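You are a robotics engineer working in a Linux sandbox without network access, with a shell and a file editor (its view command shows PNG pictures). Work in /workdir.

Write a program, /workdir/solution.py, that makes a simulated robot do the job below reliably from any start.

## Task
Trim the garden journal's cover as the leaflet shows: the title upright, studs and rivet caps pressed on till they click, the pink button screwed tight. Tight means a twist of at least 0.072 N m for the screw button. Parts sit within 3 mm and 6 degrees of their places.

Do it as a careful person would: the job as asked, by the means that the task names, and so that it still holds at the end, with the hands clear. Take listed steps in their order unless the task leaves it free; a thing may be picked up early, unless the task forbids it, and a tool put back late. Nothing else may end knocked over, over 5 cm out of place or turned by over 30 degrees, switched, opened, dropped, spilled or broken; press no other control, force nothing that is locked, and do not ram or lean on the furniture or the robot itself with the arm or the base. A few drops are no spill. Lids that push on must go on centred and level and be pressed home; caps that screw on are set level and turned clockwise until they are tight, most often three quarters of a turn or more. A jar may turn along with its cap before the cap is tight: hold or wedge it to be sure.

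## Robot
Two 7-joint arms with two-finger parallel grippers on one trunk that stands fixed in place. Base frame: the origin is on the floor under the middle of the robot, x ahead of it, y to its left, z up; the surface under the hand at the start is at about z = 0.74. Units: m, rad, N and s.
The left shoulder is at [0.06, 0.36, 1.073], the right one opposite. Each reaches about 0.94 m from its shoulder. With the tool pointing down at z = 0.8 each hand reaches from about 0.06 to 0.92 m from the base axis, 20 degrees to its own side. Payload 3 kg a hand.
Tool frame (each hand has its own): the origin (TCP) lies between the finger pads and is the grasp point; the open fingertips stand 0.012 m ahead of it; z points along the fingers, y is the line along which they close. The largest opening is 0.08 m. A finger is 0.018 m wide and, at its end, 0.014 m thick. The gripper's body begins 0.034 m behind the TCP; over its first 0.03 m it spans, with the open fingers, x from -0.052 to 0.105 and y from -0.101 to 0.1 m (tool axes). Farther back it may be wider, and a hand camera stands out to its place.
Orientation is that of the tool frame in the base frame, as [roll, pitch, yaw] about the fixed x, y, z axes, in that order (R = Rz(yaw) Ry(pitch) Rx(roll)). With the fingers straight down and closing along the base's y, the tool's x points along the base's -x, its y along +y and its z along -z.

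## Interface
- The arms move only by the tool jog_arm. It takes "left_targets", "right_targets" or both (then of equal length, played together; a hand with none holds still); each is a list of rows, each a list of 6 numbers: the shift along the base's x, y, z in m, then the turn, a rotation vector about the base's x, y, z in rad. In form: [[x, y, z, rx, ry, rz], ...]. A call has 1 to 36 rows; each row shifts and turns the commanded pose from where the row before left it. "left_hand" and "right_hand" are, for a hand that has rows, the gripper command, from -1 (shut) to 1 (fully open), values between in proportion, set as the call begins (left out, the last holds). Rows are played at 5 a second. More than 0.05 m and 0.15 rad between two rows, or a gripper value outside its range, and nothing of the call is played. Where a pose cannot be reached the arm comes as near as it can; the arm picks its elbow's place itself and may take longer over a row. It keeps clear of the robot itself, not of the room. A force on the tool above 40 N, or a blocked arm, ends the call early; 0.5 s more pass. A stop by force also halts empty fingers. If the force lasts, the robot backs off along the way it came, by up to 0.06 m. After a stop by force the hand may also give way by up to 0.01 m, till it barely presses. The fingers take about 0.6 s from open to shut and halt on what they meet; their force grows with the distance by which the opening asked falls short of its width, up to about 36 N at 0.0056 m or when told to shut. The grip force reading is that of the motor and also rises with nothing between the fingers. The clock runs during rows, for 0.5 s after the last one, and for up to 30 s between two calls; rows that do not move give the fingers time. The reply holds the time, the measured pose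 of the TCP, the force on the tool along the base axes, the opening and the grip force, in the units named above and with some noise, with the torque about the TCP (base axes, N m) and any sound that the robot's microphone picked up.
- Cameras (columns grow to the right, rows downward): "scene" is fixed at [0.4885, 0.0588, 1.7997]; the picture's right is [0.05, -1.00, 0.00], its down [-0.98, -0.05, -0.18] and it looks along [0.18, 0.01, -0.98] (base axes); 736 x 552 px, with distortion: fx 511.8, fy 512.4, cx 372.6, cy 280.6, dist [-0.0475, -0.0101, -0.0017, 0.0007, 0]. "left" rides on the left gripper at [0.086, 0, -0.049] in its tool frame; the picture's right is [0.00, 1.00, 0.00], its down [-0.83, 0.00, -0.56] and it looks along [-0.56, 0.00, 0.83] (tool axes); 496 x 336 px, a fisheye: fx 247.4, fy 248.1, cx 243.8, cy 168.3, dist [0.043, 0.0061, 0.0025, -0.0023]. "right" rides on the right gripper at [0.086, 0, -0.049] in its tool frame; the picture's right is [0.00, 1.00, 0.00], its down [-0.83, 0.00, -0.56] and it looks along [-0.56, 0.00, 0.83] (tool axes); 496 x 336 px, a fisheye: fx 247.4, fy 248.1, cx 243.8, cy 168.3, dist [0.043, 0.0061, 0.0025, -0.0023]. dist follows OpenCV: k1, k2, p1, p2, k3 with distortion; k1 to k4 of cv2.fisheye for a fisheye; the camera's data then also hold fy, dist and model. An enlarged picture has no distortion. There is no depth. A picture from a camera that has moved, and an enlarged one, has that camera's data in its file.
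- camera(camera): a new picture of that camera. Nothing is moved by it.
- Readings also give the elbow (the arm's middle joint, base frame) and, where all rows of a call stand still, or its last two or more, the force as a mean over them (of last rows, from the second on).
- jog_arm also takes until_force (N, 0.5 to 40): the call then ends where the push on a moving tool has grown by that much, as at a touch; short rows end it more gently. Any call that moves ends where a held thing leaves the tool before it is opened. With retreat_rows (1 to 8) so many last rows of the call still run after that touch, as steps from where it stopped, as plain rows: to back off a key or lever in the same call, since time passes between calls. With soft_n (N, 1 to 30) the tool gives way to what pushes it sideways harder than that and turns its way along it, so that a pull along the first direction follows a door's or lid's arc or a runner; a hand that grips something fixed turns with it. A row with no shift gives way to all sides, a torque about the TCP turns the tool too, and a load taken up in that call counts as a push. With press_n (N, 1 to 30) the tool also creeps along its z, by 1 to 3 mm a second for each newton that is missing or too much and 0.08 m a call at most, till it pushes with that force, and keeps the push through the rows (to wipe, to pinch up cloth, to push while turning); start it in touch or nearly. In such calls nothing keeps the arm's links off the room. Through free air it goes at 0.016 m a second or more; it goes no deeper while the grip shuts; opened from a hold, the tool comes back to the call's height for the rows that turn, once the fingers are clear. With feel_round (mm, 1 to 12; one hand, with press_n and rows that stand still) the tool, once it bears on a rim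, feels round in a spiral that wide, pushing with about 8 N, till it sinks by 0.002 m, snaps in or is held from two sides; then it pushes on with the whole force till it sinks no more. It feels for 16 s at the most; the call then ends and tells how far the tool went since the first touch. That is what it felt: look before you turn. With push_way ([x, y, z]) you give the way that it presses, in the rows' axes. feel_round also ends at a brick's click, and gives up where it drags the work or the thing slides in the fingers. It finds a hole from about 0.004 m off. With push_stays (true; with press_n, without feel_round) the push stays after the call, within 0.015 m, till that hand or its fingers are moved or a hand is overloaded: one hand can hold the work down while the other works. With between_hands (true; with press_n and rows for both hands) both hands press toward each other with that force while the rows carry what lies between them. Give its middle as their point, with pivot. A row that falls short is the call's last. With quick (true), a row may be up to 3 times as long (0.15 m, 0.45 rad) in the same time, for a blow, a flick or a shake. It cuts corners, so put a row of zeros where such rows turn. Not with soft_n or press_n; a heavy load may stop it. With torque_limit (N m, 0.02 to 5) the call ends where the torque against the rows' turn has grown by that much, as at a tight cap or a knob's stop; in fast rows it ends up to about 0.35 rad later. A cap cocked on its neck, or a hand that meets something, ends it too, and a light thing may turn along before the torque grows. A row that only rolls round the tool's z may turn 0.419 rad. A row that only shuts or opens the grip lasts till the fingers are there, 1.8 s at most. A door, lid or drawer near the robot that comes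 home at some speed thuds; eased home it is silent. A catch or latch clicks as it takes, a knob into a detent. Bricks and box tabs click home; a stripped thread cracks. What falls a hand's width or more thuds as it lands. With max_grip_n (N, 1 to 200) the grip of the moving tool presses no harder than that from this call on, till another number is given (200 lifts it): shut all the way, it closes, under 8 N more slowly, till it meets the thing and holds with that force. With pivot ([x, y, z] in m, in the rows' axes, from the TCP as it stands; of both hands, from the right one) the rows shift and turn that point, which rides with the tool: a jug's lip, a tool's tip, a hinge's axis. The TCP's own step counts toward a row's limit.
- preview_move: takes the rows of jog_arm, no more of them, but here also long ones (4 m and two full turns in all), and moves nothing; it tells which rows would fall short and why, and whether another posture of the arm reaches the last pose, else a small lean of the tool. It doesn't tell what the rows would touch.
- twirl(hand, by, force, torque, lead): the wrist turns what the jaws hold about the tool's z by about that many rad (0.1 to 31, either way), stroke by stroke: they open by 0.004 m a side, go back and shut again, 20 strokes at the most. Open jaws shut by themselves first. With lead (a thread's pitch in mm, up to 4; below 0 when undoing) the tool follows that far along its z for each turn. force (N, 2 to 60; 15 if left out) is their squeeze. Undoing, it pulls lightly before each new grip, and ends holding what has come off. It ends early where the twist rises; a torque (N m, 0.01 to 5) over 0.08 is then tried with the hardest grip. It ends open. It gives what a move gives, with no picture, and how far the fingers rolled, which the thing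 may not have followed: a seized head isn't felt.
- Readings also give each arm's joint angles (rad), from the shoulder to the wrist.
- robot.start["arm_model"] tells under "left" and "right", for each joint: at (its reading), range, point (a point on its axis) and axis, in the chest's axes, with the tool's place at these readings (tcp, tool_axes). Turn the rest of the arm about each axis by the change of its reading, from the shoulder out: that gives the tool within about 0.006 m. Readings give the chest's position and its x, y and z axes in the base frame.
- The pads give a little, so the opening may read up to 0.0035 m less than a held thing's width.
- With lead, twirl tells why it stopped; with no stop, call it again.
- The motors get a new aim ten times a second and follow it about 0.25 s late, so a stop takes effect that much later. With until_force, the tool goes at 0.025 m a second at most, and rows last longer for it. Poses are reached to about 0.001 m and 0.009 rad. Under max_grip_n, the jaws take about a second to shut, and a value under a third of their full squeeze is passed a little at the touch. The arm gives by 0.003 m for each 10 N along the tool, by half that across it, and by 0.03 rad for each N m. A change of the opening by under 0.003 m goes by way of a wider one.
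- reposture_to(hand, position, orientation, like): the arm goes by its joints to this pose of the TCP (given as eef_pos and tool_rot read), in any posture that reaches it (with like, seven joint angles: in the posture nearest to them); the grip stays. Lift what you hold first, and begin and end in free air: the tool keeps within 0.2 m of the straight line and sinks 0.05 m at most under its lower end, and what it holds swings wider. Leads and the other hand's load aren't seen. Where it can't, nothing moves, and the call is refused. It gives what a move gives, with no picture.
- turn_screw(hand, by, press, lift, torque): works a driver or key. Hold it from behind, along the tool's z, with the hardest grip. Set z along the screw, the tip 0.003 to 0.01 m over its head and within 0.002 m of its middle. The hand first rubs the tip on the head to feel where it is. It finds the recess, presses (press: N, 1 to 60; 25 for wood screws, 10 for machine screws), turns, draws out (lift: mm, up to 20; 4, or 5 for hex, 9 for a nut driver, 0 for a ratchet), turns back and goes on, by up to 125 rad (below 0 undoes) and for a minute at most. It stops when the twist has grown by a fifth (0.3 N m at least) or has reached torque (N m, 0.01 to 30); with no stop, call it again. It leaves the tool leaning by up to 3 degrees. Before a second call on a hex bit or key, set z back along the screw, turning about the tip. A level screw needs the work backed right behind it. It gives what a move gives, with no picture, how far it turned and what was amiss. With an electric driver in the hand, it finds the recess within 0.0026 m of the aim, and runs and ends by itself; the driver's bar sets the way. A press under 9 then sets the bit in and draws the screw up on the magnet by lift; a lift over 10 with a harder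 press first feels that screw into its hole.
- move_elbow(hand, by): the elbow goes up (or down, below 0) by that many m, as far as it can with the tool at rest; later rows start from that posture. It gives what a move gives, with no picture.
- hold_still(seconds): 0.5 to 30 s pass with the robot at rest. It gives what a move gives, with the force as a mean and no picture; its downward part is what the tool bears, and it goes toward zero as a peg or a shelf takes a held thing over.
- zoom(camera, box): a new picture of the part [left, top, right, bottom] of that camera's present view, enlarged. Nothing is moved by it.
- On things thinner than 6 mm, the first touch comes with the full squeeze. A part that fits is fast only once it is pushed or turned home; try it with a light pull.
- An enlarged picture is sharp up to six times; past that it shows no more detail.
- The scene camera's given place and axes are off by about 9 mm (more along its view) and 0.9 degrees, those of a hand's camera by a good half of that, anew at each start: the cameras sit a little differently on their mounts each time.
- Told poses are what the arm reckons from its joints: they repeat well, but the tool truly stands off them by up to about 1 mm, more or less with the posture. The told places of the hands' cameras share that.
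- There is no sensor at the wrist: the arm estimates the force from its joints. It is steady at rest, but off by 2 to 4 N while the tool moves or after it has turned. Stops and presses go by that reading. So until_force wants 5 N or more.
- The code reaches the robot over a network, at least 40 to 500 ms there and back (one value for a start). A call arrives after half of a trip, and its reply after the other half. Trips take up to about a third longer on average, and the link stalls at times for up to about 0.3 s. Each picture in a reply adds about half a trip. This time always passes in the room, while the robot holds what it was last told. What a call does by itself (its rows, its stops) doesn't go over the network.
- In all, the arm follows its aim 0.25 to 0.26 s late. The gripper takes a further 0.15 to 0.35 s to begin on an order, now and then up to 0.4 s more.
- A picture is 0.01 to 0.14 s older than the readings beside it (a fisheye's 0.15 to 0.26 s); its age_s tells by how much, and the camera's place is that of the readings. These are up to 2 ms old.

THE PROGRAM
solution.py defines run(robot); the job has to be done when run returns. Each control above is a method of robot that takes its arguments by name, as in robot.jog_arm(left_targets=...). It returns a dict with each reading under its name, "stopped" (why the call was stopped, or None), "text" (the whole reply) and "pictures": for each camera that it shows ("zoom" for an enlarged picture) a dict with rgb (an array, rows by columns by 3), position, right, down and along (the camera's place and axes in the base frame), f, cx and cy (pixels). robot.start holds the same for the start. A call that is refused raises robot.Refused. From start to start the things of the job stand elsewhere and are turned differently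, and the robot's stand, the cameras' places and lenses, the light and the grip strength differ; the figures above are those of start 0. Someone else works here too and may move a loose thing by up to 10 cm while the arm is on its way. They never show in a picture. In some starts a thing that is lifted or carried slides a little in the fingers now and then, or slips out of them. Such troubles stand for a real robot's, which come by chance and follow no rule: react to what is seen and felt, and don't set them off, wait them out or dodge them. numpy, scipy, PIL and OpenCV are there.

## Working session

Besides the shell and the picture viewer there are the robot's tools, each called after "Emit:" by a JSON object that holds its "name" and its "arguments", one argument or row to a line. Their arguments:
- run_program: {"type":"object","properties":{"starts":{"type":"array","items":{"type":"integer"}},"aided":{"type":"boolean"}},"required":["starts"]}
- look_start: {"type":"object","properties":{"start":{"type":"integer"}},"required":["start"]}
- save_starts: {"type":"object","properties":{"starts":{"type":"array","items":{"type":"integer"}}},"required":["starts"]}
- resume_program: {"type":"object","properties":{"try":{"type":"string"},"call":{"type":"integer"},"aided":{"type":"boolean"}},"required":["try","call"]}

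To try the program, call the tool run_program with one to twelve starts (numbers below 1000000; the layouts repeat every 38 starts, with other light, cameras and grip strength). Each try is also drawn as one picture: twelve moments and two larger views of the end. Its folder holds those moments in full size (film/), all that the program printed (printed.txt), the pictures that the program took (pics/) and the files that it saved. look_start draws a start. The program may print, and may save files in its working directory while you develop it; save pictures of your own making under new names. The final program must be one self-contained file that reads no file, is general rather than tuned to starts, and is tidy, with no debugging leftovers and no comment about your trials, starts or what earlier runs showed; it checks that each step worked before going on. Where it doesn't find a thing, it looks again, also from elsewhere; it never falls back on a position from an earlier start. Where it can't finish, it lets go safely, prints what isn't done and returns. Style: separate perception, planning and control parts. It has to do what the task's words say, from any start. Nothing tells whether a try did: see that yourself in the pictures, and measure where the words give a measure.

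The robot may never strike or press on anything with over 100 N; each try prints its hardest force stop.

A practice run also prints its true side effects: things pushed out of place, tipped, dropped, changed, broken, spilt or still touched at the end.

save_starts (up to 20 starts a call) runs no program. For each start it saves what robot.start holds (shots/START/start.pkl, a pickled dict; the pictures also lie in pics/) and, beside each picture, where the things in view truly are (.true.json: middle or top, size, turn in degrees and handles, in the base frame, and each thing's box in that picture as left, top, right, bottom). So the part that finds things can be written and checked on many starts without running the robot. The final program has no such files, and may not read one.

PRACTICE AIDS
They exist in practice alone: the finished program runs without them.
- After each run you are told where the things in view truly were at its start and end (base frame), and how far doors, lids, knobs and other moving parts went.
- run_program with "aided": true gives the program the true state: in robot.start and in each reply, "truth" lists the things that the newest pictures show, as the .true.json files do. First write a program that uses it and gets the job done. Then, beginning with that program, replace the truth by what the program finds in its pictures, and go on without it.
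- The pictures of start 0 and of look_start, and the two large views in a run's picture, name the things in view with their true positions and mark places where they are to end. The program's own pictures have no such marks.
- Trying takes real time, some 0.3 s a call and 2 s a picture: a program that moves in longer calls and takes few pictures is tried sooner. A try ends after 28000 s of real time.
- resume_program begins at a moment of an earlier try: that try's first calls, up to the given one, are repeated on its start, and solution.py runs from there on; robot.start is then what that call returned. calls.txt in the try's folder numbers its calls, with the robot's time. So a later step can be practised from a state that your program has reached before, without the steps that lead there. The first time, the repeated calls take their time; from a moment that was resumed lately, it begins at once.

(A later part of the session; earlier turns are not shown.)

```bash
cd /workdir && sed -n 1,420p solution.py
```

```text
"""Trim the garden journal's cover as its leaflet shows.

The order is the leaflet's: title card, label frame, key charm, three rivet caps, lace rosette,
copper bezel, screw button, four corner studs. Everything is measured with the two hand cameras,
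which are first calibrated on the robot's own fingers and on the journal's posts.

Sections: shapes, perception, planning, control, the job.
"""
from dataclasses import dataclass, field, replace
from functools import cached_property, lru_cache, partial
from itertools import islice, product

import cv2
import numpy as np
from scipy import ndimage
from scipy.optimize import least_squares
from scipy.spatial.transform import Rotation

# ======================================================================================
# Shapes: frames, and the dimensions of the parts, the journal and the gripper
# ======================================================================================

MM = 1e-3
DEG = np.pi / 180
UP = np.array([0.0, 0.0, 1.0])


def turn(vector):
    """The rotation matrix of a rotation vector."""
    return Rotation.from_rotvec(vector).as_matrix()


def turn_between(first, second):
    """The rotation vector, in the outer frame, that takes one orientation to another."""
    return Rotation.from_matrix(second @ first.T).as_rotvec()


def wrap(angle, period=2 * np.pi):
    return (angle + period / 2) % period - period / 2


def unit(vectors):
    return vectors / np.maximum(np.linalg.norm(vectors, axis=-1, keepdims=True), 1e-12)


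def flat_distance(a, b):
    return float(np.hypot(a[0] - b[0], a[1] - b[1]))


@dataclass(frozen=True, eq=False)
class Pose:
    """A frame: its origin and its axes (columns) in an outer frame."""
    at: np.ndarray
    axes: np.ndarray

    @staticmethod
    def level(at, yaw=0.0):
        return Pose(np.array(at, float), turn(yaw * UP) if yaw else np.eye(3))

    def __matmul__(self, inner):
        return Pose(self.outward(inner.at), self.axes @ inner.axes)

    def inverse(self):
        return Pose(-self.at @ self.axes, self.axes.T)

    def outward(self, points):
        return np.asarray(points) @ self.axes.T + self.at

    def inward(self, points):
        return (np.asarray(points) - self.at) @ self.axes

    def moved(self, shift, rotation=None):
        """Shifted, and turned about its own origin, both along the outer axes."""
        return Pose(self.at + shift, self.axes if rotation is None else turn(rotation) @ self.axes)

    @property
    def yaw(self):
        return float(np.arctan2(self.axes[1, 0], self.axes[0, 0]))

    @property
    def tilt(self):
        return float(np.arccos(np.clip(self.axes[2, 2], -1, 1)))


def circle(radius, x=0.0, y=0.0, corners=36):
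    angles = np.linspace(0, 2 * np.pi, corners, endpoint=False)
    return np.c_[x + radius * np.cos(angles), y + radius * np.sin(angles)]


def rectangle(length, width):
    return np.array([[1, -1], [1, 1], [-1, 1], [-1, -1]]) * [length / 2, width / 2]


def lifted(points, z):
    return np.c_[points, np.broadcast_to(z, len(points))]


def walk_round(corners, count, lengths=None):
    """Evenly spaced points on a closed polygon, and the direction of the side at each."""
    sides = np.roll(corners, -1, axis=0) - corners
    if lengths is None:
        lengths = np.linalg.norm(sides, axis=1)
    ends = np.cumsum(lengths)
    along = (np.arange(count) + 0.5) / count * ends[-1]
    side = np.searchsorted(ends, along)
    share = 1 - (ends[side] - along) / lengths[side]
    return corners[side] + share[:, None] * sides[side], unit(sides[side])


def box_corners(xs, ys, zs):
    return np.array([(x, y, z) for x in xs for y in ys for z in zs], float)


class Knob:
    """A convex solid of revolution, given as (radius, height) pairs in mm from the foot up."""

    def __init__(self, profile):
        self.corners = np.concatenate([lifted(circle(r, corners=48), z) for r, z in profile]) * MM
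        self.radius, self.height = np.max(profile, axis=0) * MM
        self.loops = [circle(self.radius)]
        self.face_height = self.height / 2
        self.flank = max(z for r, z in profile if r * MM == self.radius) * MM
        self.inside = lifted(circle(0.6 * self.radius), self.face_height)

    def edges(self, eye):
        """Points and directions of the silhouette, seen from `eye` in the shape's frame."""
        rays = self.corners - eye
        ahead = unit(rays.mean(axis=0))
        across = unit(np.cross(ahead, np.eye(3)[np.abs(ahead).argmin()]))
        seen = rays @ np.c_[across, np.cross(ahead, across)] / (rays @ ahead)[:, None]
        hull = cv2.convexHull((1000 * seen).astype(np.float32), returnPoints=False).ravel()
        lengths = np.linalg.norm(np.roll(seen[hull], -1, axis=0) - seen[hull], axis=1)
        return walk_round(self.corners[hull], 90, lengths)


class Plate:
    """A flat part, given in mm by its outline, its cut-outs (all anticlockwise) and its thickness.

    Beyond x = `bevel_from`, the edges of both faces lie `bevel` nearer to each other.
    """

    def __init__(self, outline, cutouts, thickness, bevel=0.0, bevel_from=-np.inf):
        self.loops = [np.array(outline) * MM] + [loop[::-1] * MM for loop in cutouts]
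        counts = [np.clip(cv2.arcLength(loop.astype(np.float32), True) / (1.8 * MM), 8, 150) for loop in self.loops]
        samples = [walk_round(loop, int(count)) for loop, count in zip(self.loops, counts)]
        self.rim = np.concatenate([points for points, _ in samples])
        self.directions = lifted(np.concatenate([ways for _, ways in samples]), 0)
        self.outer = np.arange(len(self.rim)) < len(samples[0][0])
        self.height = self.face_height = self.flank = thickness * MM
        self.bevel = bevel * MM * (self.rim[:, 0] > bevel_from * MM)
        self.radius = float(np.linalg.norm(self.rim, axis=1).max())
        self.corners = np.concatenate([lifted(self.loops[0], z) for z in (0, self.height)])
        self.inside = lifted(self.rim, self.height / 2) + 1.5 * MM * np.cross(UP, self.directions)

    def edges(self, eye):
        """The edges of the face that is turned to `eye`, and those of the other face that show."""
        near = self.height - self.bevel if eye[2] > self.height / 2 else self.bevel
        outwards = self.directions[:, [1, 0]] * [1, -1]
        shows = self.outer & (np.sum(outwards * (eye[:2] - self.rim), axis=1) > 0.15 * np.linalg.norm(eye))
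        return (np.concatenate([lifted(self.rim, near), lifted(self.rim, self.height - near)[shows]]),
                np.concatenate([self.directions, self.directions[shows]]))


def key_outline():
    bow = [(10.5 * np.cos(a), 10.5 * np.sin(a)) for a in np.linspace(13 * DEG, 347 * DEG, 32)]
    side = [(46, 2.3), (46, 9), (50, 9), (50, 2.3), (53, 2.3), (53, 9), (57, 9), (57, 2.3), (62, 2.3)]
    return bow + [(x, -y) for x, y in side] + side[::-1]


def rosette_outline():
    angles = np.linspace(0, 2 * np.pi, 96, endpoint=False)
    return circle(23.5 + 3.5 * np.abs(np.cos(6 * angles)), corners=96)


@dataclass(frozen=True, eq=False)
class Kind:
    """A kind of thing. Its frame lies in its underside, where it is gripped, with x along its length."""
    name: str
    shape: object
    width: float              # between the fingers
    colour: tuple             # as View.colour gives it
    symmetry: float = 0.0     # the turn that leaves it the same; 0 for any turn
    pegs: tuple = ()          # those that carry it on its holder: their place along x and radius, in mm

    @property
    def is_knob(self):
        return isinstance(self.shape, Knob)

    @property
    def middle(self):
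        return UP * self.shape.height / 2

    @property
    def centre(self):
        """Halfway between its ends."""
        return (self.shape.corners.min(axis=0) + self.shape.corners.max(axis=0)) / 2

    @property
    def waist(self):
        """The middle of the upright flank, where the fingers grip."""
        return UP * self.shape.flank / 2


HOLE = 2.6
LABEL_HOLES = [circle(HOLE, x) for x in (-35, 35)]
LABEL_PEGS = ((-35, 5), (35, 5))
LACE_HOLES = [circle(1.75, *at) for at in circle(21.2, corners=12)]
WOOD = (-0.05, 0.36, 0.66)
PAPER = (0.4, 0.18, 0.27)
CARD = Kind("title card", Plate(rectangle(84.2, 28.1), LABEL_HOLES, 3, bevel=0.15),
            28 * MM, (0.45, 0.21, 0.39), 360 * DEG, LABEL_PEGS)
FRAME = Kind("label frame", Plate(rectangle(88, 32), LABEL_HOLES + [rectangle(54.2, 20)], 3.8, bevel=0.3),
             32 * MM, (-0.25, 0.41, 1.08), 180 * DEG, LABEL_PEGS)
KEY = Kind("key charm", Plate(key_outline(), [circle(HOLE)], 5, bevel=0.5, bevel_from=10.5),
           21 * MM, (0.25, 0.19, 0.31), 360 * DEG, ((0, 5), (52, 7)))
ROSETTE = Kind("lace rosette", Plate(rosette_outline(), [circle(HOLE)] + LACE_HOLES, 4),
               54 * MM, (0.4, 0.25, 0.5), 30 * DEG, ((0, 9),))
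BEZEL = Kind("copper bezel", Plate(circle(16.6), [circle(HOLE)], 5.9), 34 * MM, (-0.4, 0.7, 0.95), pegs=((0, 8),))
CAP = Kind("rivet cap", Knob([(6.1, 0), (6.1, 7.8), (5.2, 9.3), (3.3, 10.5), (0, 11)]), 12 * MM, (-1.35, 0.23, 0.31))
STUD = Kind("corner stud", Knob([(10.3, 0), (10.3, 7.9), (9, 10.1), (5.6, 11.4), (0, 12)]),
            20.5 * MM, (-0.3, 0.38, 1.06))
BUTTON = Kind("screw button", Knob([(10.9, 0), (11.9, 1), (11.9, 10.4), (10.4, 13), (6.5, 15.1), (0, 16)]),
              24 * MM, (0.2, 0.58, 0.33))
BOARD = Kind("peg board", Plate(rectangle(205, 160), [], 8), 160 * MM, WOOD, 180 * DEG)
REST = Kind("charm rest", Plate(rectangle(90, 36), [], 8), 36 * MM, WOOD, 180 * DEG)
HOLDERS = (BOARD, REST)
PLATES = (CARD, FRAME, KEY, ROSETTE, BEZEL)
SNAP_ONS = (CAP, STUD)
KNOBS = (*SNAP_ONS, BUTTON)
PEG_SHOULDER = 17 * MM                           # the holders carry their plates this high

# The journal's frame lies at the foot of the screw post, x toward its head and y toward its spine.
POSTS = {  # x, y, radius and height in mm
    "screw": (0, 0, 2, 17.5),
    "label, spine side": (59.3, 35, 2, 12.5),
    "label, open side": (59.3, -35, 2, 12.5),
    "key": (-53, 24, 2, 10),
    "upper key guide": (-48.3, -6, 1.5, 7),
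    "lower key guide": (-57.7, -6, 1.5, 7),
    "head, spine side": (94.4, 54, 2, 4),
    "head, open side": (94.4, -54, 2, 4),
    "foot, spine side": (-74, 54, 2, 4),
    "foot, open side": (-74, -54, 2, 4),
}
THREAD_PITCH = 0.7 * MM                          # of the screw post
COVER_HEIGHT = 42 * MM                           # above the table
COVER_MIDDLE = np.array([10.2, 4, 0]) * MM
COVER_SIZE = np.array([208, 152]) * MM
TABLE_GUESS = 0.74

FINGERTIP = 12 * MM                              # ahead of the TCP
PAD_BREADTH = 18 * MM
FULL_OPENING = 80 * MM


def post_foot(name):
    return np.array([*POSTS[name][:2], 0]) * MM


def post_shape(name):
    radius, height = POSTS[name][2:]
    return Knob([(radius, 0), (radius, height - 1.5), (0.6 * radius, height)])


POST_SHAPES = {name: post_shape(name) for name in POSTS}


@dataclass(frozen=True, eq=False)
class Place:
    """Where a part belongs on the cover."""
    kind: Kind
    posts: tuple
    seat: float = 0.0         # the height of the part's underside above the cover

    @property
    def name(self):
        return f"{self.kind.name} ({' and '.join(self.posts)})"

    @property
    def pose(self):
        """In the journal's frame: the title reads upright and the key points away from the spine."""
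        return Pose.level(np.mean([post_foot(name) for name in self.posts], axis=0) + self.seat * UP, -90 * DEG)

    @property
    def rise(self):
        """How far the post stands above the seat."""
        return POST_SHAPES[self.posts[0]].height - self.seat

    @property
    def play(self):
        """How far above its seat the part may lie before it is made fast."""
        return 6 * MM if self.kind.is_knob else 2 * MM


LABEL_POSTS = ("label, spine side", "label, open side")
CORNER_POSTS = ("head, spine side", "head, open side", "foot, spine side", "foot, open side")
STAGES = (  # in the leaflet's order; within a stage the order is free
    [Place(CARD, LABEL_POSTS)],
    [Place(FRAME, LABEL_POSTS, 3 * MM)],
    [Place(KEY, ("key",))],
    [Place(CAP, (name,), 7 * MM) for name in LABEL_POSTS] + [Place(CAP, ("key",), 5 * MM)],
    [Place(ROSETTE, ("screw",))],
    [Place(BEZEL, ("screw",), 4 * MM)],
    [Place(BUTTON, ("screw",), 10 * MM)],
    [Place(STUD, (name,)) for name in CORNER_POSTS],
)


def finger_pieces(opening):
    """Convex pieces of both fingers, as corners in the tool frame."""
    pad = box_corners((-9, 9), (-1, 14.5), (-5.3, 12))
    shank = np.r_[box_corners((-9, 9), (8, 16), (-5,)), box_corners((-10.5, 10.5), (18, 26), (-22,))]
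    root = box_corners((-10.5, 10.5), (10, 26), (-22, -36))
    return [(piece * MM + [0, opening / 2, 0]) * [1, side, 1] for piece in (pad, shank, root) for side in (1, -1)]


# ======================================================================================
# Perception
# ======================================================================================

def sample(image, pixels):
    """The image's values at sub-pixel places; 0 outside it."""
    places = np.nan_to_num(pixels).reshape(-1, 2).astype(np.float32)
    padded = np.concatenate([places, np.zeros((-len(places) % 512 or 512, 2), np.float32)])
    values = cv2.remap(image, padded.reshape(-1, 512, 2), None, cv2.INTER_LINEAR)
    return values.reshape(len(padded), -1)[:len(places)].reshape(pixels.shape[:-1] + image.shape[2:])


def blur(image, sigma):
    return cv2.GaussianBlur(image, (0, 0), sigma)


def largest_patch(mask):
    labels, count = ndimage.label(mask)
    return labels == 1 + np.bincount(labels.ravel())[1:].argmax() if count else mask


def tones_of(rgb):
    """Logarithmic lightness, red against green, and yellow against blue."""
    red, green, blue = np.moveaxis(np.log(rgb.astype(np.float32) + 8), -1, 0)
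    return np.stack([(red + green + blue) / 3, red - green, (red + green) / 2 - blue], axis=-1)


class Camera:
    """A hand's camera: its lens, its place on the tool and how the table looks to it."""

    def __init__(self, picture, tool):
        self.lens = picture
        axes = Rotation.from_matrix(np.c_[picture["right"], picture["down"], picture["along"]]).as_matrix()
        self.given_mount = self.mount = tool.inverse() @ Pose(np.array(picture["position"]), axes)
        self.table_tones = np.zeros(3, np.float32)

    def box_round(self, point, half):
        """The square of the fisheye picture round a point of the tool frame, for an enlargement."""
        ray = self.mount.inward(point)
        angle = np.arctan2(np.hypot(*ray[:2]), ray[2])
        bent = angle * (1 + sum(k * angle ** (2 * i + 2) for i, k in enumerate(self.lens["dist"])))
        middle = unit(ray[:2]) * bent * [self.lens["f"], self.lens["fy"]] + [self.lens["cx"], self.lens["cy"]]
        size = np.array(self.lens["rgb"].shape[1::-1])
        half = min(int(half * self.lens["f"]), size.min() // 2)
        middle = np.clip(middle, half, size - half).astype(int)
        return [int(v) for v in (*(middle - half), *(middle + half))]


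class View:
    """An enlarged picture of a hand's camera, with the tool's pose and opening at that time."""

    def __init__(self, picture, camera, tool, opening, screens=()):
        self.rgb = picture["rgb"]
        self.focal = picture["f"]
        self.centre = np.array([picture["cx"], picture["cy"]])
        self.camera, self.tool, self.opening, self.screens = camera, tool, opening, screens
        self._clear, self._slopes = {}, {}

    @property
    def pose(self):
        return self.tool @ self.camera.mount

    def project(self, points, pose=None):
        local = (pose or self.pose).inward(points)
        return local[..., :2] / np.maximum(local[..., 2:], 5 * MM) * self.focal + self.centre

    def on_plane(self, pixels, z):
        """Where the rays of these pixels meet the level plane at height z."""
        pose = self.pose
        rays = lifted((np.atleast_2d(pixels) - self.centre) / self.focal, 1) @ pose.axes.T
        return pose.at + rays * (z - pose.at[2]) / np.minimum(rays[:, 2:], -1e-3)

    def scale_at(self, point):
        """Pixels per metre at a point."""
        return self.focal / max(self.pose.inward(point)[2], 0.02)

    @cached_property
    def tones(self):
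        return tones_of(self.rgb)

    @property
    def colour(self):
        """The tones relative to the table's, which takes out the camera's colour cast."""
        return blur(self.tones, 0.8) - self.camera.table_tones

    @property
    def clear(self):
        """1 where the picture shows the room, 0 where the hand or a screen (a solid in the tool frame) hides it."""
        if self.camera.mount not in self._clear:
            hidden = np.zeros(self.rgb.shape[:2], np.uint8)
            body = box_corners((-28, 28), (-102, 102), (-33, -60)) * MM
            for piece in [*finger_pieces(self.opening), body, *self.screens]:
                corners = self.project(piece, self.camera.mount)
                cv2.fillConvexPoly(hidden, cv2.convexHull(np.round(corners).astype(np.int32)), 1)
            hidden[[0, -1]] = hidden[:, [0, -1]] = 1
            margin = 2 * int(1.5 + self.focal / 250) + 1
            self._clear = {self.camera.mount: 1 - cv2.dilate(hidden, np.ones((margin, margin))).astype(np.float32)}
        return self._clear[self.camera.mount]

    def shows(self, points):
        return sample(self.clear, self.project(points)) > 0.99

    def slopes(self, sigma):
        """How the tones change to the right and downward, scaled to the height of a step."""
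```

Emit:
{"name": "run_program", "arguments": {
  "starts": [26,27,28,29,30,31,32,33,34,35,36,37]
}}

```text
start 26: the program ran to its end; ended at 978 s after 374 calls; force stops 0; side effects: none; picture: runs/040_start26/film.png
truly, at the start (base frame, m): title card middle [0.661, 0.314, 0.758], turned -88.0 degrees; label frame middle [0.596, 0.312, 0.759], turned -88.0 degrees; lace rosette middle [0.523, 0.345, 0.759], turned -88.0 degrees; copper bezel middle [0.525, 0.262, 0.76], turned -88.0 degrees; key charm middle [0.749, -0.082, 0.759], turned -74.0 degrees; corner stud middle [0.619, -0.143, 0.746], turned -33.0 degrees; corner stud middle [0.708, -0.201, 0.746], turned 134.0 degrees; corner stud middle [0.637, -0.187, 0.746], turned 19.0 degrees; corner stud middle [0.595, -0.053, 0.746], turned 117.0 degrees; rivet cap middle [0.472, 0.055, 0.745], turned -13.0 degrees; rivet cap middle [0.825, -0.035, 0.745], turned 88.0 degrees; rivet cap middle [0.506, -0.015, 0.745], turned -66.0 degrees; screw button middle [0.687, -0.04, 0.748], turned -28.0 degrees; peg board middle [0.588, 0.312, 0.751], turned -88.0 degrees; charm rest middle [0.749, -0.081, 0.751], turned -74.0 degrees; garden journal middle [0.69, 0.1, 0.774], turned -90.0 degrees
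truly, at the end (base frame, m): title card middle [0.738, 0.097, 0.783], turned -90.0 degrees; label frame middle [0.739, 0.097, 0.787], turned -90.0 degrees; lace rosette middle [0.679, 0.097, 0.784], turned -60.0 degrees; copper bezel middle [0.679, 0.097, 0.789], turned -89.0 degrees; key charm middle [0.626, 0.095, 0.784], turned -90.0 degrees; corner stud middle [0.774, 0.151, 0.788], turned -43.0 degrees; corner stud middle [0.606, 0.043, 0.788], turned 154.0 degrees; corner stud middle [0.606, 0.151, 0.788], turned 49.0 degrees; corner stud middle [0.774, 0.043, 0.788], turned 147.0 degrees; rivet cap middle [0.739, 0.132, 0.795], turned 7.0 degrees; rivet cap middle [0.739, 0.062, 0.795], turned 159.0 degrees; rivet cap middle [0.627, 0.121, 0.792], turned -47.0 degrees; screw button middle [0.68, 0.097, 0.8], turned -39.0 degrees; peg board middle [0.588, 0.312, 0.751], turned -88.0 degrees
The cover is trimmed: 7 caps and studs clicked, and the button took 0.11 N m.

start 27: the program ran to its end; ended at 877 s after 349 calls; force stops 0; side effects: none; picture: runs/040_start27/film.png
truly, at the start (base frame, m): title card middle [0.732, 0.265, 0.758], turned -87.0 degrees; label frame middle [0.667, 0.262, 0.759], turned -87.0 degrees; lace rosette middle [0.593, 0.294, 0.759], turned -87.0 degrees; copper bezel middle [0.597, 0.211, 0.76], turned -87.0 degrees; key charm middle [0.762, -0.127, 0.759], turned -119.0 degrees; corner stud middle [0.492, 0.122, 0.746], turned 4.0 degrees; corner stud middle [0.659, -0.292, 0.746], turned 12.0 degrees; corner stud middle [0.606, -0.149, 0.746], turned -150.0 degrees; corner stud middle [0.694, -0.218, 0.746], turned -14.0 degrees; rivet cap middle [0.46, -0.184, 0.745], turned 112.0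 degrees; rivet cap middle [0.519, -0.023, 0.745], turned -33.0 degrees; rivet cap middle [0.736, -0.236, 0.745], turned 161.0 degrees; screw button middle [0.612, -0.262, 0.748], turned -35.0 degrees; peg board middle [0.659, 0.262, 0.751], turned -87.0 degrees; garden journal middle [0.69, 0.05, 0.774], turned -90.0 degrees; charm rest middle [0.763, -0.127, 0.751], turned -119.0 degrees
truly, at the end (base frame, m): title card middle [0.74, 0.045, 0.783], turned -89.0 degrees; label frame middle [0.74, 0.046, 0.787], turned -90.0 degrees; lace rosette middle [0.681, 0.046, 0.784], turned -60.0 degrees; copper bezel middle [0.681, 0.046, 0.789], turned -98.0 degrees; key charm middle [0.628, 0.044, 0.784], turned -90.0 degrees; corner stud middle [0.775, -0.008, 0.788], turned -87.0 degrees; corner stud middle [0.607, -0.008, 0.788], turned 45.0 degrees; corner stud middle [0.775, 0.1, 0.788], turned -160.0 degrees; corner stud middle [0.607, 0.1, 0.788], turned 16.0 degrees; rivet cap middle [0.628, 0.07, 0.792], turned 122.0 degrees; rivet cap middle [0.74, 0.081, 0.795], turned -12.0 degrees; rivet cap middle [0.74, 0.011, 0.795], turned 175.0 degrees; screw button middle [0.681, 0.046, 0.8], turned -30.0 degrees
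The cover is trimmed: 7 caps and studs clicked, and the button took 0.11 N m.

start 28: the program ran to its end; ended at 873 s after 358 calls; force stops 0; side effects: none; picture: runs/040_start28/film.png
truly, at the start (base frame, m): title card middle [0.791, 0.341, 0.758], turned -61.0 degrees; label frame middle [0.734, 0.309, 0.759], turned -61.0 degrees; lace rosette middle [0.654, 0.305, 0.759], turned -61.0 degrees; copper bezel middle [0.694, 0.233, 0.76], turned -61.0 degrees; key charm middle [0.642, -0.154, 0.759], turned -105.0 degrees; corner stud middle [0.8, -0.08, 0.746], turned 158.0 degrees; corner stud middle [0.502, 0.01, 0.746], turned -109.0 degrees; corner stud middle [0.767, -0.235, 0.746], turned -76.0 degrees; corner stud middle [0.446, -0.042, 0.746], turned -92.0 degrees; rivet cap middle [0.414, -0.163, 0.745], turned 21.0 degrees; rivet cap middle [0.494, -0.14, 0.745], turned 58.0 degrees; rivet cap middle [0.498, -0.093, 0.745], turned -166.0 degrees; screw button middle [0.744, -0.13, 0.748], turned 136.0 degrees; charm rest middle [0.642, -0.153, 0.751], turned -105.0 degrees; garden journal middle [0.69, 0.05, 0.774], turned -90.0 degrees; peg board middle [0.727, 0.306, 0.751], turned -61.0 degrees
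truly, at the end (base frame, m): title card middle [0.74, 0.046, 0.783], turned -90.0 degrees; label frame middle [0.74, 0.046, 0.787], turned -90.0 degrees; lace rosette middle [0.681, 0.046, 0.784], turned -30.0 degrees; copper bezel middle [0.681, 0.046, 0.789], turned -72.0 degrees; key charm middle [0.628, 0.044, 0.784], turned -90.0 degrees; corner stud middle [0.607, 0.1, 0.788], turned -162.0 degrees; corner stud middle [0.775, -0.008, 0.788], turned 152.0 degrees; corner stud middle [0.607, -0.008, 0.788], turned -55.0 degrees; corner stud middle [0.775, 0.1, 0.788], turned -112.0 degrees; rivet cap middle [0.74, 0.011, 0.795], turned 20.0 degrees; rivet cap middle [0.628, 0.07, 0.792], turned 68.0 degrees; rivet cap middle [0.74, 0.081, 0.795], turned -145.0 degrees; screw button middle [0.681, 0.046, 0.8], turned 147.0 degrees
The cover is trimmed: 7 caps and studs clicked, and the button took 0.11 N m.

start 29: the program ran to its end; ended at 1065 s after 390 calls; force stops 0; side effects: none; picture: runs/040_start29/film.png
truly, at the start (base frame, m): title card middle [0.795, 0.282, 0.758], turned -73.0 degrees; label frame middle [0.733, 0.263, 0.759], turned -73.0 degrees; lace rosette middle [0.654, 0.275, 0.759], turned -73.0 degrees; copper bezel middle [0.678, 0.195, 0.76], turned -73.0 degrees; key charm middle [0.714, -0.236, 0.759], turned -87.0 degrees; corner stud middle [0.655, 0.123, 0.746], turned -122.0 degrees; corner stud middle [0.583, -0.191, 0.746], turned -117.0 degrees; corner stud middle [0.644, -0.132, 0.746], turned 164.0 degrees; corner stud middle [0.5, -0.082, 0.746], turned -142.0 degrees; rivet cap middle [0.762, -0.254, 0.745], turned 111.0 degrees; rivet cap middle [0.451, -0.255, 0.745], turned -69.0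 degrees; rivet cap middle [0.432, -0.212, 0.745], turned 63.0 degrees; screw button middle [0.896, -0.206, 0.748], turned 115.0 degrees; charm rest middle [0.714, -0.235, 0.751], turned -87.0 degrees; peg board middle [0.726, 0.26, 0.751], turned -73.0 degrees; garden journal middle [0.69, 0.0, 0.774], turned -90.0 degrees
truly, at the end (base frame, m): title card middle [0.738, -0.004, 0.783], turned -90.0 degrees; label frame middle [0.738, -0.004, 0.787], turned -90.0 degrees; lace rosette middle [0.68, -0.004, 0.784], turned -60.0 degrees; copper bezel middle [0.68, -0.003, 0.789], turned -84.0 degrees; key charm middle [0.627, -0.005, 0.784], turned -89.0 degrees; corner stud middle [0.774, 0.051, 0.788], turned -153.0 degrees; corner stud middle [0.606, -0.057, 0.788], turned -107.0 degrees; corner stud middle [0.606, 0.051, 0.788], turned 175.0 degrees; corner stud middle [0.774, -0.057, 0.788], turned 150.0 degrees; rivet cap middle [0.627, 0.021, 0.792], turned 151.0 degrees; rivet cap middle [0.739, -0.038, 0.795], turned -57.0 degrees; rivet cap middle [0.739, 0.032, 0.795], turned 93.0 degrees; screw button middle [0.68, -0.003, 0.8], turned 16.0 degrees
The cover is trimmed: 7 caps and studs clicked, and the button took 0.11 N m.

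start 30: the program ran to its end; ended at 919 s after 350 calls; force stops 0; side effects: none; picture: runs/040_start30/film.png
truly, at the start (base frame, m): title card middle [0.675, 0.304, 0.758], turned -75.0 degrees; label frame middle [0.613, 0.287, 0.759], turned -75.0 degrees; lace rosette middle [0.534, 0.302, 0.759], turned -75.0 degrees; copper bezel middle [0.556, 0.222, 0.76], turned -75.0 degrees; key charm middle [0.678, -0.164, 0.759], turned -123.0 degrees; corner stud middle [0.674, -0.062, 0.746], turned 4.0 degrees; corner stud middle [0.522, -0.288, 0.746], turned -157.0 degrees; corner stud middle [0.649, -0.397, 0.746], turned 124.0 degrees; corner stud middle [0.491, -0.048, 0.746], turned 104.0 degrees; rivet cap middle [0.546, -0.207, 0.745], turned 175.0 degrees; rivet cap middle [0.688, 0.152, 0.745], turned 46.0 degrees; rivet cap middle [0.704, -0.293, 0.745], turned 72.0 degrees; screw button middle [0.759, -0.179, 0.748], turned -27.0 degrees; peg board middle [0.606, 0.285, 0.751], turned -75.0 degrees; garden journal middle [0.69, 0.05, 0.774], turned -90.0 degrees; leaflet middle [0.999, 0.148, 0.873], turned -93.0 degrees
truly, at the end (base frame, m): title card middle [0.739, 0.046, 0.783], turned -90.0 degrees; label frame middle [0.74, 0.046, 0.787], turned -90.0 degrees; lace rosette middle [0.68, 0.046, 0.784], turned -60.0 degrees; copper bezel middle [0.68, 0.045, 0.789], turned -86.0 degrees; key charm middle [0.627, 0.043, 0.784], turned -90.0 degrees; corner stud middle [0.775, 0.099, 0.788], turned -28.0 degrees; corner stud middle [0.607, 0.099, 0.788], turned -118.0 degrees; corner stud middle [0.607, -0.009, 0.788], turned 164.0 degrees; corner stud middle [0.775, -0.009, 0.788], turned 35.0 degrees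; rivet cap middle [0.628, 0.069, 0.792], turned -166.0 degrees; rivet cap middle [0.74, 0.08, 0.795], turned 66.0 degrees; rivet cap middle [0.74, 0.01, 0.795], turned 93.0 degrees; screw button middle [0.681, 0.045, 0.8], turned -10.0 degrees; peg board middle [0.606, 0.285, 0.751], turned -75.0 degrees
The cover is trimmed: 7 caps and studs clicked, and the button took 0.11 N m.

start 31: the program ran to its end; ended at 1090 s after 413 calls; force stops 0; side effects: none; picture: runs/040_start31/film.png
truly, at the start (base frame, m): title card middle [0.731, 0.43, 0.758], turned -110.0 degrees; label frame middle [0.67, 0.452, 0.759], turned -110.0 degrees; lace rosette middle [0.614, 0.51, 0.759], turned -110.0 degrees; copper bezel middle [0.586, 0.432, 0.76], turned -110.0 degrees; key charm middle [0.857, -0.069, 0.759], turned -94.0 degrees; corner stud middle [0.638, 0.096, 0.746], turned -22.0 degrees; corner stud middle [0.67, -0.007, 0.746], turned 148.0 degrees; corner stud middle [0.78, -0.025, 0.746], turned 104.0 degrees; corner stud middle [0.572, 0.086, 0.746], turned -91.0 degrees; rivet cap middle [0.852, 0.029, 0.745], turned -34.0 degrees; rivet cap middle [0.595, 0.159, 0.745], turned -143.0 degrees; rivet cap middle [0.68, 0.037, 0.745], turned 100.0 degrees; screw button middle [0.736, -0.072, 0.748], turned 9.0 degrees; charm rest middle [0.857, -0.069, 0.751], turned -94.0 degrees; peg board middle [0.663, 0.455, 0.751], turned -110.0 degrees
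truly, at the end (base frame, m): title card middle [0.84, 0.197, 0.783], turned -90.0 degrees; label frame middle [0.84, 0.197, 0.787], turned -90.0 degrees; lace rosette middle [0.781, 0.197, 0.784], turned -120.0 degrees; copper bezel middle [0.781, 0.197, 0.789], turned -38.0 degrees; key charm middle [0.728, 0.195, 0.784], turned -90.0 degrees; corner stud middle [0.875, 0.143, 0.788], turned -141.0 degrees; corner stud middle [0.707, 0.143, 0.788], turned 139.0 degrees; corner stud middle [0.707, 0.251, 0.788], turned 74.0 degrees; corner stud middle [0.875, 0.251, 0.788], turned -30.0 degrees; rivet cap middle [0.728, 0.221, 0.792], turned 104.0 degrees; rivet cap middle [0.84, 0.162, 0.795], turned -93.0 degrees; rivet cap middle [0.84, 0.232, 0.795], turned 129.0 degrees; screw button middle [0.781, 0.197, 0.8], turned -17.0 degrees; peg board middle [0.663, 0.455, 0.751], turned -110.0 degrees
Setback: stopped in row 8 (left hand): the held thing left the tool; the commanded pose is now the measured one.
The cover is trimmed: 7 caps and studs clicked, and the button took 0.11 N m.

start 32: the program ran to its end; ended at 914 s after 368 calls; force stops 0; side effects: none; picture: runs/040_start32/film.png
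truly, at the start (base frame, m): title card middle [0.675, 0.31, 0.758], turned -100.0 degrees; label frame middle [0.611, 0.321, 0.759], turned -100.0 degrees; lace rosette middle [0.547, 0.369, 0.759], turned -100.0 degrees; copper bezel middle [0.532, 0.287, 0.76], turned -100.0 degrees; key charm middle [0.81, -0.138, 0.759], turned -89.0 degrees; corner stud middle [0.583, -0.18, 0.746], turned -125.0 degrees; corner stud middle [0.601, 0.018, 0.746], turned -174.0 degrees; corner stud middle [0.409, -0.124, 0.746], turned 168.0 degrees; corner stud middle [0.488, 0.022, 0.746], turned -15.0 degrees; rivet cap middle [0.66, -0.201, 0.745], turned 169.0 degrees; rivet cap middle [0.729, -0.04, 0.745], turned -116.0 degrees; rivet cap middle [0.866, -0.097, 0.745], turned -50.0 degrees; screw button middle [0.587, -0.091, 0.748], turned 91.0 degrees; peg board middle [0.604, 0.323, 0.751], turned -100.0 degrees; garden journal middle [0.74, 0.1, 0.774], turned -90.0 degrees; charm rest middle [0.81, -0.137, 0.751], turned -89.0 degrees
truly, at the end (base frame, m): title card middle [0.79, 0.096, 0.783], turned -90.0 degrees; label frame middle [0.79, 0.096, 0.787], turned -90.0 degrees; lace rosette middle [0.731, 0.097, 0.784], turned -90.0 degrees; copper bezel middle [0.73, 0.096, 0.789], turned -121.0 degrees; key charm middle [0.677, 0.095, 0.784], turned -91.0 degrees; corner stud middle [0.656, 0.042, 0.788], turned -105.0 degrees; corner stud middle [0.825, 0.15, 0.788], turned -164.0 degrees; corner stud middle [0.657, 0.15, 0.788], turned -152.0 degrees; corner stud middle [0.824, 0.042, 0.788], turned 35.0 degrees; rivet cap middle [0.678, 0.12, 0.792], turned -170.0 degrees; rivet cap middle [0.79, 0.061, 0.795], turned -95.0 degrees; rivet cap middle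 [0.79, 0.131, 0.795], turned -180.0 degrees; screw button middle [0.731, 0.096, 0.8], turned 100.0 degrees; peg board middle [0.604, 0.323, 0.751], turned -100.0 degrees
The cover is trimmed: 7 caps and studs clicked, and the button took 0.11 N m.

start 33: the program ran to its end; ended at 1063 s after 375 calls; force stops 0; side effects: none; picture: runs/040_start33/film.png
truly, at the start (base frame, m): title card middle [0.736, 0.381, 0.758], turned -96.0 degrees; label frame middle [0.672, 0.388, 0.759], turned -96.0 degrees; lace rosette middle [0.604, 0.431, 0.759], turned -96.0 degrees; copper bezel middle [0.595, 0.348, 0.76], turned -96.0 degrees; key charm middle [0.778, -0.075, 0.759], turned -108.0 degrees; corner stud middle [0.629, -0.028, 0.746], turned 153.0 degrees; corner stud middle [0.608, -0.332, 0.746], turned -45.0 degrees; corner stud middle [0.618, -0.197, 0.746], turned -140.0 degrees; corner stud middle [0.545, -0.326, 0.746], turned 134.0 degrees; rivet cap middle [0.629, 0.276, 0.745], turned -91.0 degrees; rivet cap middle [0.533, 0.034, 0.745], turned 172.0 degrees; rivet cap middle [0.441, 0.064, 0.745], turned -123.0 degrees; screw button middle [0.403, -0.159, 0.748], turned -124.0 degrees; peg board middle [0.664, 0.389, 0.751], turned -96.0 degrees; charm rest middle [0.778, -0.074, 0.751], turned -108.0 degrees; garden journal middle [0.69, 0.1, 0.774], turned -90.0 degrees
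truly, at the end (base frame, m): title card middle [0.74, 0.096, 0.783], turned -90.0 degrees; label frame middle [0.74, 0.095, 0.787], turned -90.0 degrees; lace rosette middle [0.681, 0.096, 0.784], turned -90.0 degrees; copper bezel middle [0.681, 0.095, 0.789], turned -115.0 degrees; key charm middle [0.627, 0.094, 0.784], turned -90.0 degrees; corner stud middle [0.775, 0.149, 0.788], turned 123.0 degrees; corner stud middle [0.607, 0.149, 0.788], turned -9.0 degrees; corner stud middle [0.775, 0.041, 0.788], turned -160.0 degrees; corner stud middle [0.607, 0.041, 0.788], turned 163.0 degrees; rivet cap middle [0.74, 0.13, 0.795], turned -101.0 degrees; rivet cap middle [0.74, 0.06, 0.795], turned -170.0 degrees; rivet cap middle [0.628, 0.119, 0.792], turned -113.0 degrees; screw button middle [0.681, 0.095, 0.8], turned -133.0 degrees; peg board middle [0.664, 0.389, 0.751], turned -96.0 degrees
Setback: the part did not come up with the fingers.
The cover is trimmed: 7 caps and studs clicked, and the button took 0.11 N m.

start 34: the program ran to its end; ended at 871 s after 354 calls; force stops 0; side effects: none; picture: runs/040_start34/film.png
truly, at the start (base frame, m): title card middle [0.641, 0.234, 0.758], turned -115.0 degrees; label frame middle [0.582, 0.261, 0.759], turned -115.0 degrees; lace rosette middle [0.532, 0.323, 0.759], turned -115.0 degrees; copper bezel middle [0.497, 0.248, 0.76], turned -115.0 degrees; key charm middle [0.726, -0.274, 0.759], turned -100.0 degrees; corner stud middle [0.739, -0.385, 0.746], turned -7.0 degrees; corner stud middle [0.537, -0.285, 0.746], turned -171.0 degrees; corner stud middle [0.626, -0.231, 0.746], turned 27.0 degrees; corner stud middle [0.663, -0.441, 0.746], turned -17.0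 degrees; rivet cap middle [0.808, 0.172, 0.745], turned 18.0 degrees; rivet cap middle [0.66, -0.14, 0.745], turned -154.0 degrees; rivet cap middle [0.494, -0.116, 0.745], turned -70.0 degrees; screw button middle [0.591, -0.349, 0.748], turned -164.0 degrees; charm rest middle [0.727, -0.274, 0.751], turned -100.0 degrees; peg board middle [0.576, 0.264, 0.751], turned -115.0 degrees; garden journal middle [0.69, 0.0, 0.774], turned -90.0 degrees
truly, at the end (base frame, m): title card middle [0.74, -0.004, 0.783], turned -90.0 degrees; label frame middle [0.739, -0.004, 0.787], turned -90.0 degrees; lace rosette middle [0.682, -0.004, 0.784], turned -90.0 degrees; copper bezel middle [0.681, -0.004, 0.789], turned -136.0 degrees; key charm middle [0.628, -0.006, 0.784], turned -90.0 degrees; corner stud middle [0.607, 0.05, 0.788], turned 34.0 degrees; corner stud middle [0.775, -0.058, 0.788], turned -121.0 degrees; corner stud middle [0.775, 0.05, 0.788], turned -3.0 degrees; corner stud middle [0.607, -0.058, 0.788], turned 14.0 degrees; rivet cap middle [0.74, 0.031, 0.795], turned 7.0 degrees; rivet cap middle [0.74, -0.039, 0.795], turned -154.0 degrees; rivet cap middle [0.628, 0.02, 0.792], turned -62.0 degrees; screw button middle [0.681, -0.004, 0.8], turned -154.0 degrees; peg board middle [0.576, 0.264, 0.751], turned -115.0 degrees
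The cover is trimmed: 7 caps and studs clicked, and the button took 0.11 N m.

start 35: the program ran to its end; ended at 949 s after 396 calls; force stops 0; side effects: none; picture: runs/040_start35/film.png
truly, at the start (base frame, m): title card middle [0.694, 0.153, 0.758], turned -63.0 degrees; label frame middle [0.636, 0.124, 0.759], turned -63.0 degrees; lace rosette middle [0.556, 0.123, 0.759], turned -63.0 degrees; copper bezel middle [0.593, 0.048, 0.76], turned -63.0 degrees; key charm middle [0.681, -0.384, 0.759], turned -96.0 degrees; corner stud middle [0.758, -0.297, 0.746], turned -79.0 degrees; corner stud middle [0.508, -0.19, 0.746], turned -57.0 degrees; corner stud middle [0.595, -0.518, 0.746], turned 90.0 degrees; corner stud middle [0.768, -0.393, 0.746], turned -1.0 degrees; rivet cap middle [0.5, -0.12, 0.745], turned 35.0 degrees; rivet cap middle [0.66, -0.243, 0.745], turned -143.0 degrees; rivet cap middle [0.561, -0.244, 0.745], turned -35.0 degrees; screw button middle [0.759, -0.219, 0.748], turned -158.0 degrees; peg board middle [0.629, 0.12, 0.751], turned -63.0 degrees; charm rest middle [0.681, -0.383, 0.751], turned -96.0 degrees; garden journal middle [0.69, -0.1, 0.774], turned -90.0 degrees
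truly, at the end (base frame, m): title card middle [0.739, -0.105, 0.783], turned -90.0 degrees; label frame middle [0.739, -0.105, 0.787], turned -90.0 degrees; lace rosette middle [0.679, -0.104, 0.784], turned -120.0 degrees; copper bezel middle [0.68, -0.104, 0.789], turned -73.0 degrees; key charm middle [0.627, -0.106, 0.784], turned -90.0 degrees; corner stud middle [0.774, -0.158, 0.788], turned -28.0 degrees; corner stud middle [0.774, -0.05, 0.788], turned -56.0 degrees; corner stud middle [0.606, -0.158, 0.788], turned 131.0 degrees; corner stud middle [0.606, -0.05, 0.788], turned 40.0 degrees; rivet cap middle [0.739, -0.139, 0.795], turned 25.0 degrees; rivet cap middle [0.627, -0.08, 0.792], turned -133.0 degrees; rivet cap middle [0.739, -0.069, 0.795], turned -25.0 degrees; screw button middle [0.68, -0.104, 0.8], turned -158.0 degrees; charm rest middle [0.681, -0.383, 0.751], turned -96.0 degrees
The cover is trimmed: 7 caps and studs clicked, and the button took 0.11 N m.

start 36: the program ran to its end; ended at 1043 s after 418 calls; force stops 0; side effects: none; picture: runs/040_start36/film.png
truly, at the start (base frame, m): title card middle [0.844, 0.221, 0.758], turned -98.0 degrees; label frame middle [0.78, 0.229, 0.759], turned -98.0 degrees; lace rosette middle [0.713, 0.273, 0.759], turned -98.0 degrees; copper bezel middle [0.702, 0.191, 0.76], turned -98.0 degrees; key charm middle [0.87, -0.223, 0.759], turned -105.0 degrees; corner stud middle [0.763, -0.492, 0.746], turned 58.0 degrees; corner stud middle [0.538, -0.209, 0.746], turned 163.0 degrees; corner stud middle [0.842, -0.314, 0.746], turned 54.0 degrees; corner stud middle [0.685, -0.364, 0.746], turned -51.0 degrees; rivet cap middle [0.566, 0.01, 0.745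], turned 178.0 degrees; rivet cap middle [0.609, -0.365, 0.745], turned 125.0 degrees; rivet cap middle [0.599, -0.15, 0.745], turned -129.0 degrees; screw button middle [0.71, -0.292, 0.748], turned 23.0 degrees; peg board middle [0.773, 0.23, 0.751], turned -98.0 degrees; garden journal middle [0.74, -0.05, 0.774], turned -90.0 degrees
truly, at the end (base frame, m): title card middle [0.79, -0.053, 0.783], turned -90.0 degrees; label frame middle [0.79, -0.053, 0.787], turned -90.0 degrees; lace rosette middle [0.731, -0.053, 0.784], turned -59.0 degrees; copper bezel middle [0.731, -0.053, 0.789], turned -108.0 degrees; key charm middle [0.678, -0.055, 0.784], turned -90.0 degrees; corner stud middle [0.657, -0.108, 0.788], turned 99.0 degrees; corner stud middle [0.825, 0.0, 0.788], turned -57.0 degrees; corner stud middle [0.825, -0.108, 0.788], turned 34.0 degrees; corner stud middle [0.657, 0.0, 0.788], turned -11.0 degrees; rivet cap middle [0.79, -0.019, 0.795], turned 118.0 degrees; rivet cap middle [0.678, -0.03, 0.792], turned 149.0 degrees; rivet cap middle [0.79, -0.089, 0.795], turned -129.0 degrees; screw button middle [0.731, -0.054, 0.8], turned 34.0 degrees
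Setback: the part did not come up with the fingers.
The cover is trimmed: 7 caps and studs clicked, and the button took 0.11 N m.

start 37: the program ran to its end; ended at 1018 s after 397 calls; force stops 0; side effects: none; picture: runs/040_start37/film.png
truly, at the start (base frame, m): title card middle [0.781, 0.368, 0.758], turned -111.0 degrees; label frame middle [0.72, 0.392, 0.759], turned -111.0 degrees; lace rosette middle [0.666, 0.45, 0.759], turned -111.0 degrees; copper bezel middle [0.636, 0.373, 0.76], turned -111.0 degrees; key charm middle [0.715, -0.09, 0.759], turned -74.0 degrees; corner stud middle [0.828, -0.206, 0.746], turned 84.0 degrees; corner stud middle [0.605, -0.012, 0.746], turned 44.0 degrees; corner stud middle [0.782, -0.005, 0.746], turned -65.0 degrees; corner stud middle [0.839, -0.075, 0.746], turned -14.0 degrees; rivet cap middle [0.537, -0.219, 0.745], turned 52.0 degrees; rivet cap middle [0.462, 0.075, 0.745], turned -156.0 degrees; rivet cap middle [0.802, -0.144, 0.745], turned -151.0 degrees; screw button middle [0.9, -0.129, 0.748], turned -178.0 degrees; charm rest middle [0.715, -0.089, 0.751], turned -74.0 degrees; peg board middle [0.713, 0.394, 0.751], turned -111.0 degrees; garden journal middle [0.74, 0.1, 0.774], turned -90.0 degrees
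truly, at the end (base frame, m): title card middle [0.789, 0.096, 0.783], turned -90.0 degrees; label frame middle [0.789, 0.096, 0.787], turned -90.0 degrees; lace rosette middle [0.731, 0.096, 0.784], turned -90.0 degrees; copper bezel middle [0.731, 0.096, 0.789], turned -142.0 degrees; key charm middle [0.677, 0.094, 0.784], turned -90.0 degrees; corner stud middle [0.657, 0.043, 0.788], turned 124.0 degrees; corner stud middle [0.825, 0.151, 0.788], turned 114.0 degrees; corner stud middle [0.825, 0.043, 0.788], turned -134.0 degrees; corner stud middle [0.657, 0.151, 0.788], turned 57.0 degrees; rivet cap middle [0.79, 0.132, 0.795], turned 94.0 degrees; rivet cap middle [0.79, 0.062, 0.795], turned -133.0 degrees; rivet cap middle [0.678, 0.121, 0.792], turned -141.0 degrees; screw button middle [0.731, 0.097, 0.8], turned 83.0 degrees
The cover is trimmed: 7 caps and studs clicked, and the button took 0.11 N m.
```

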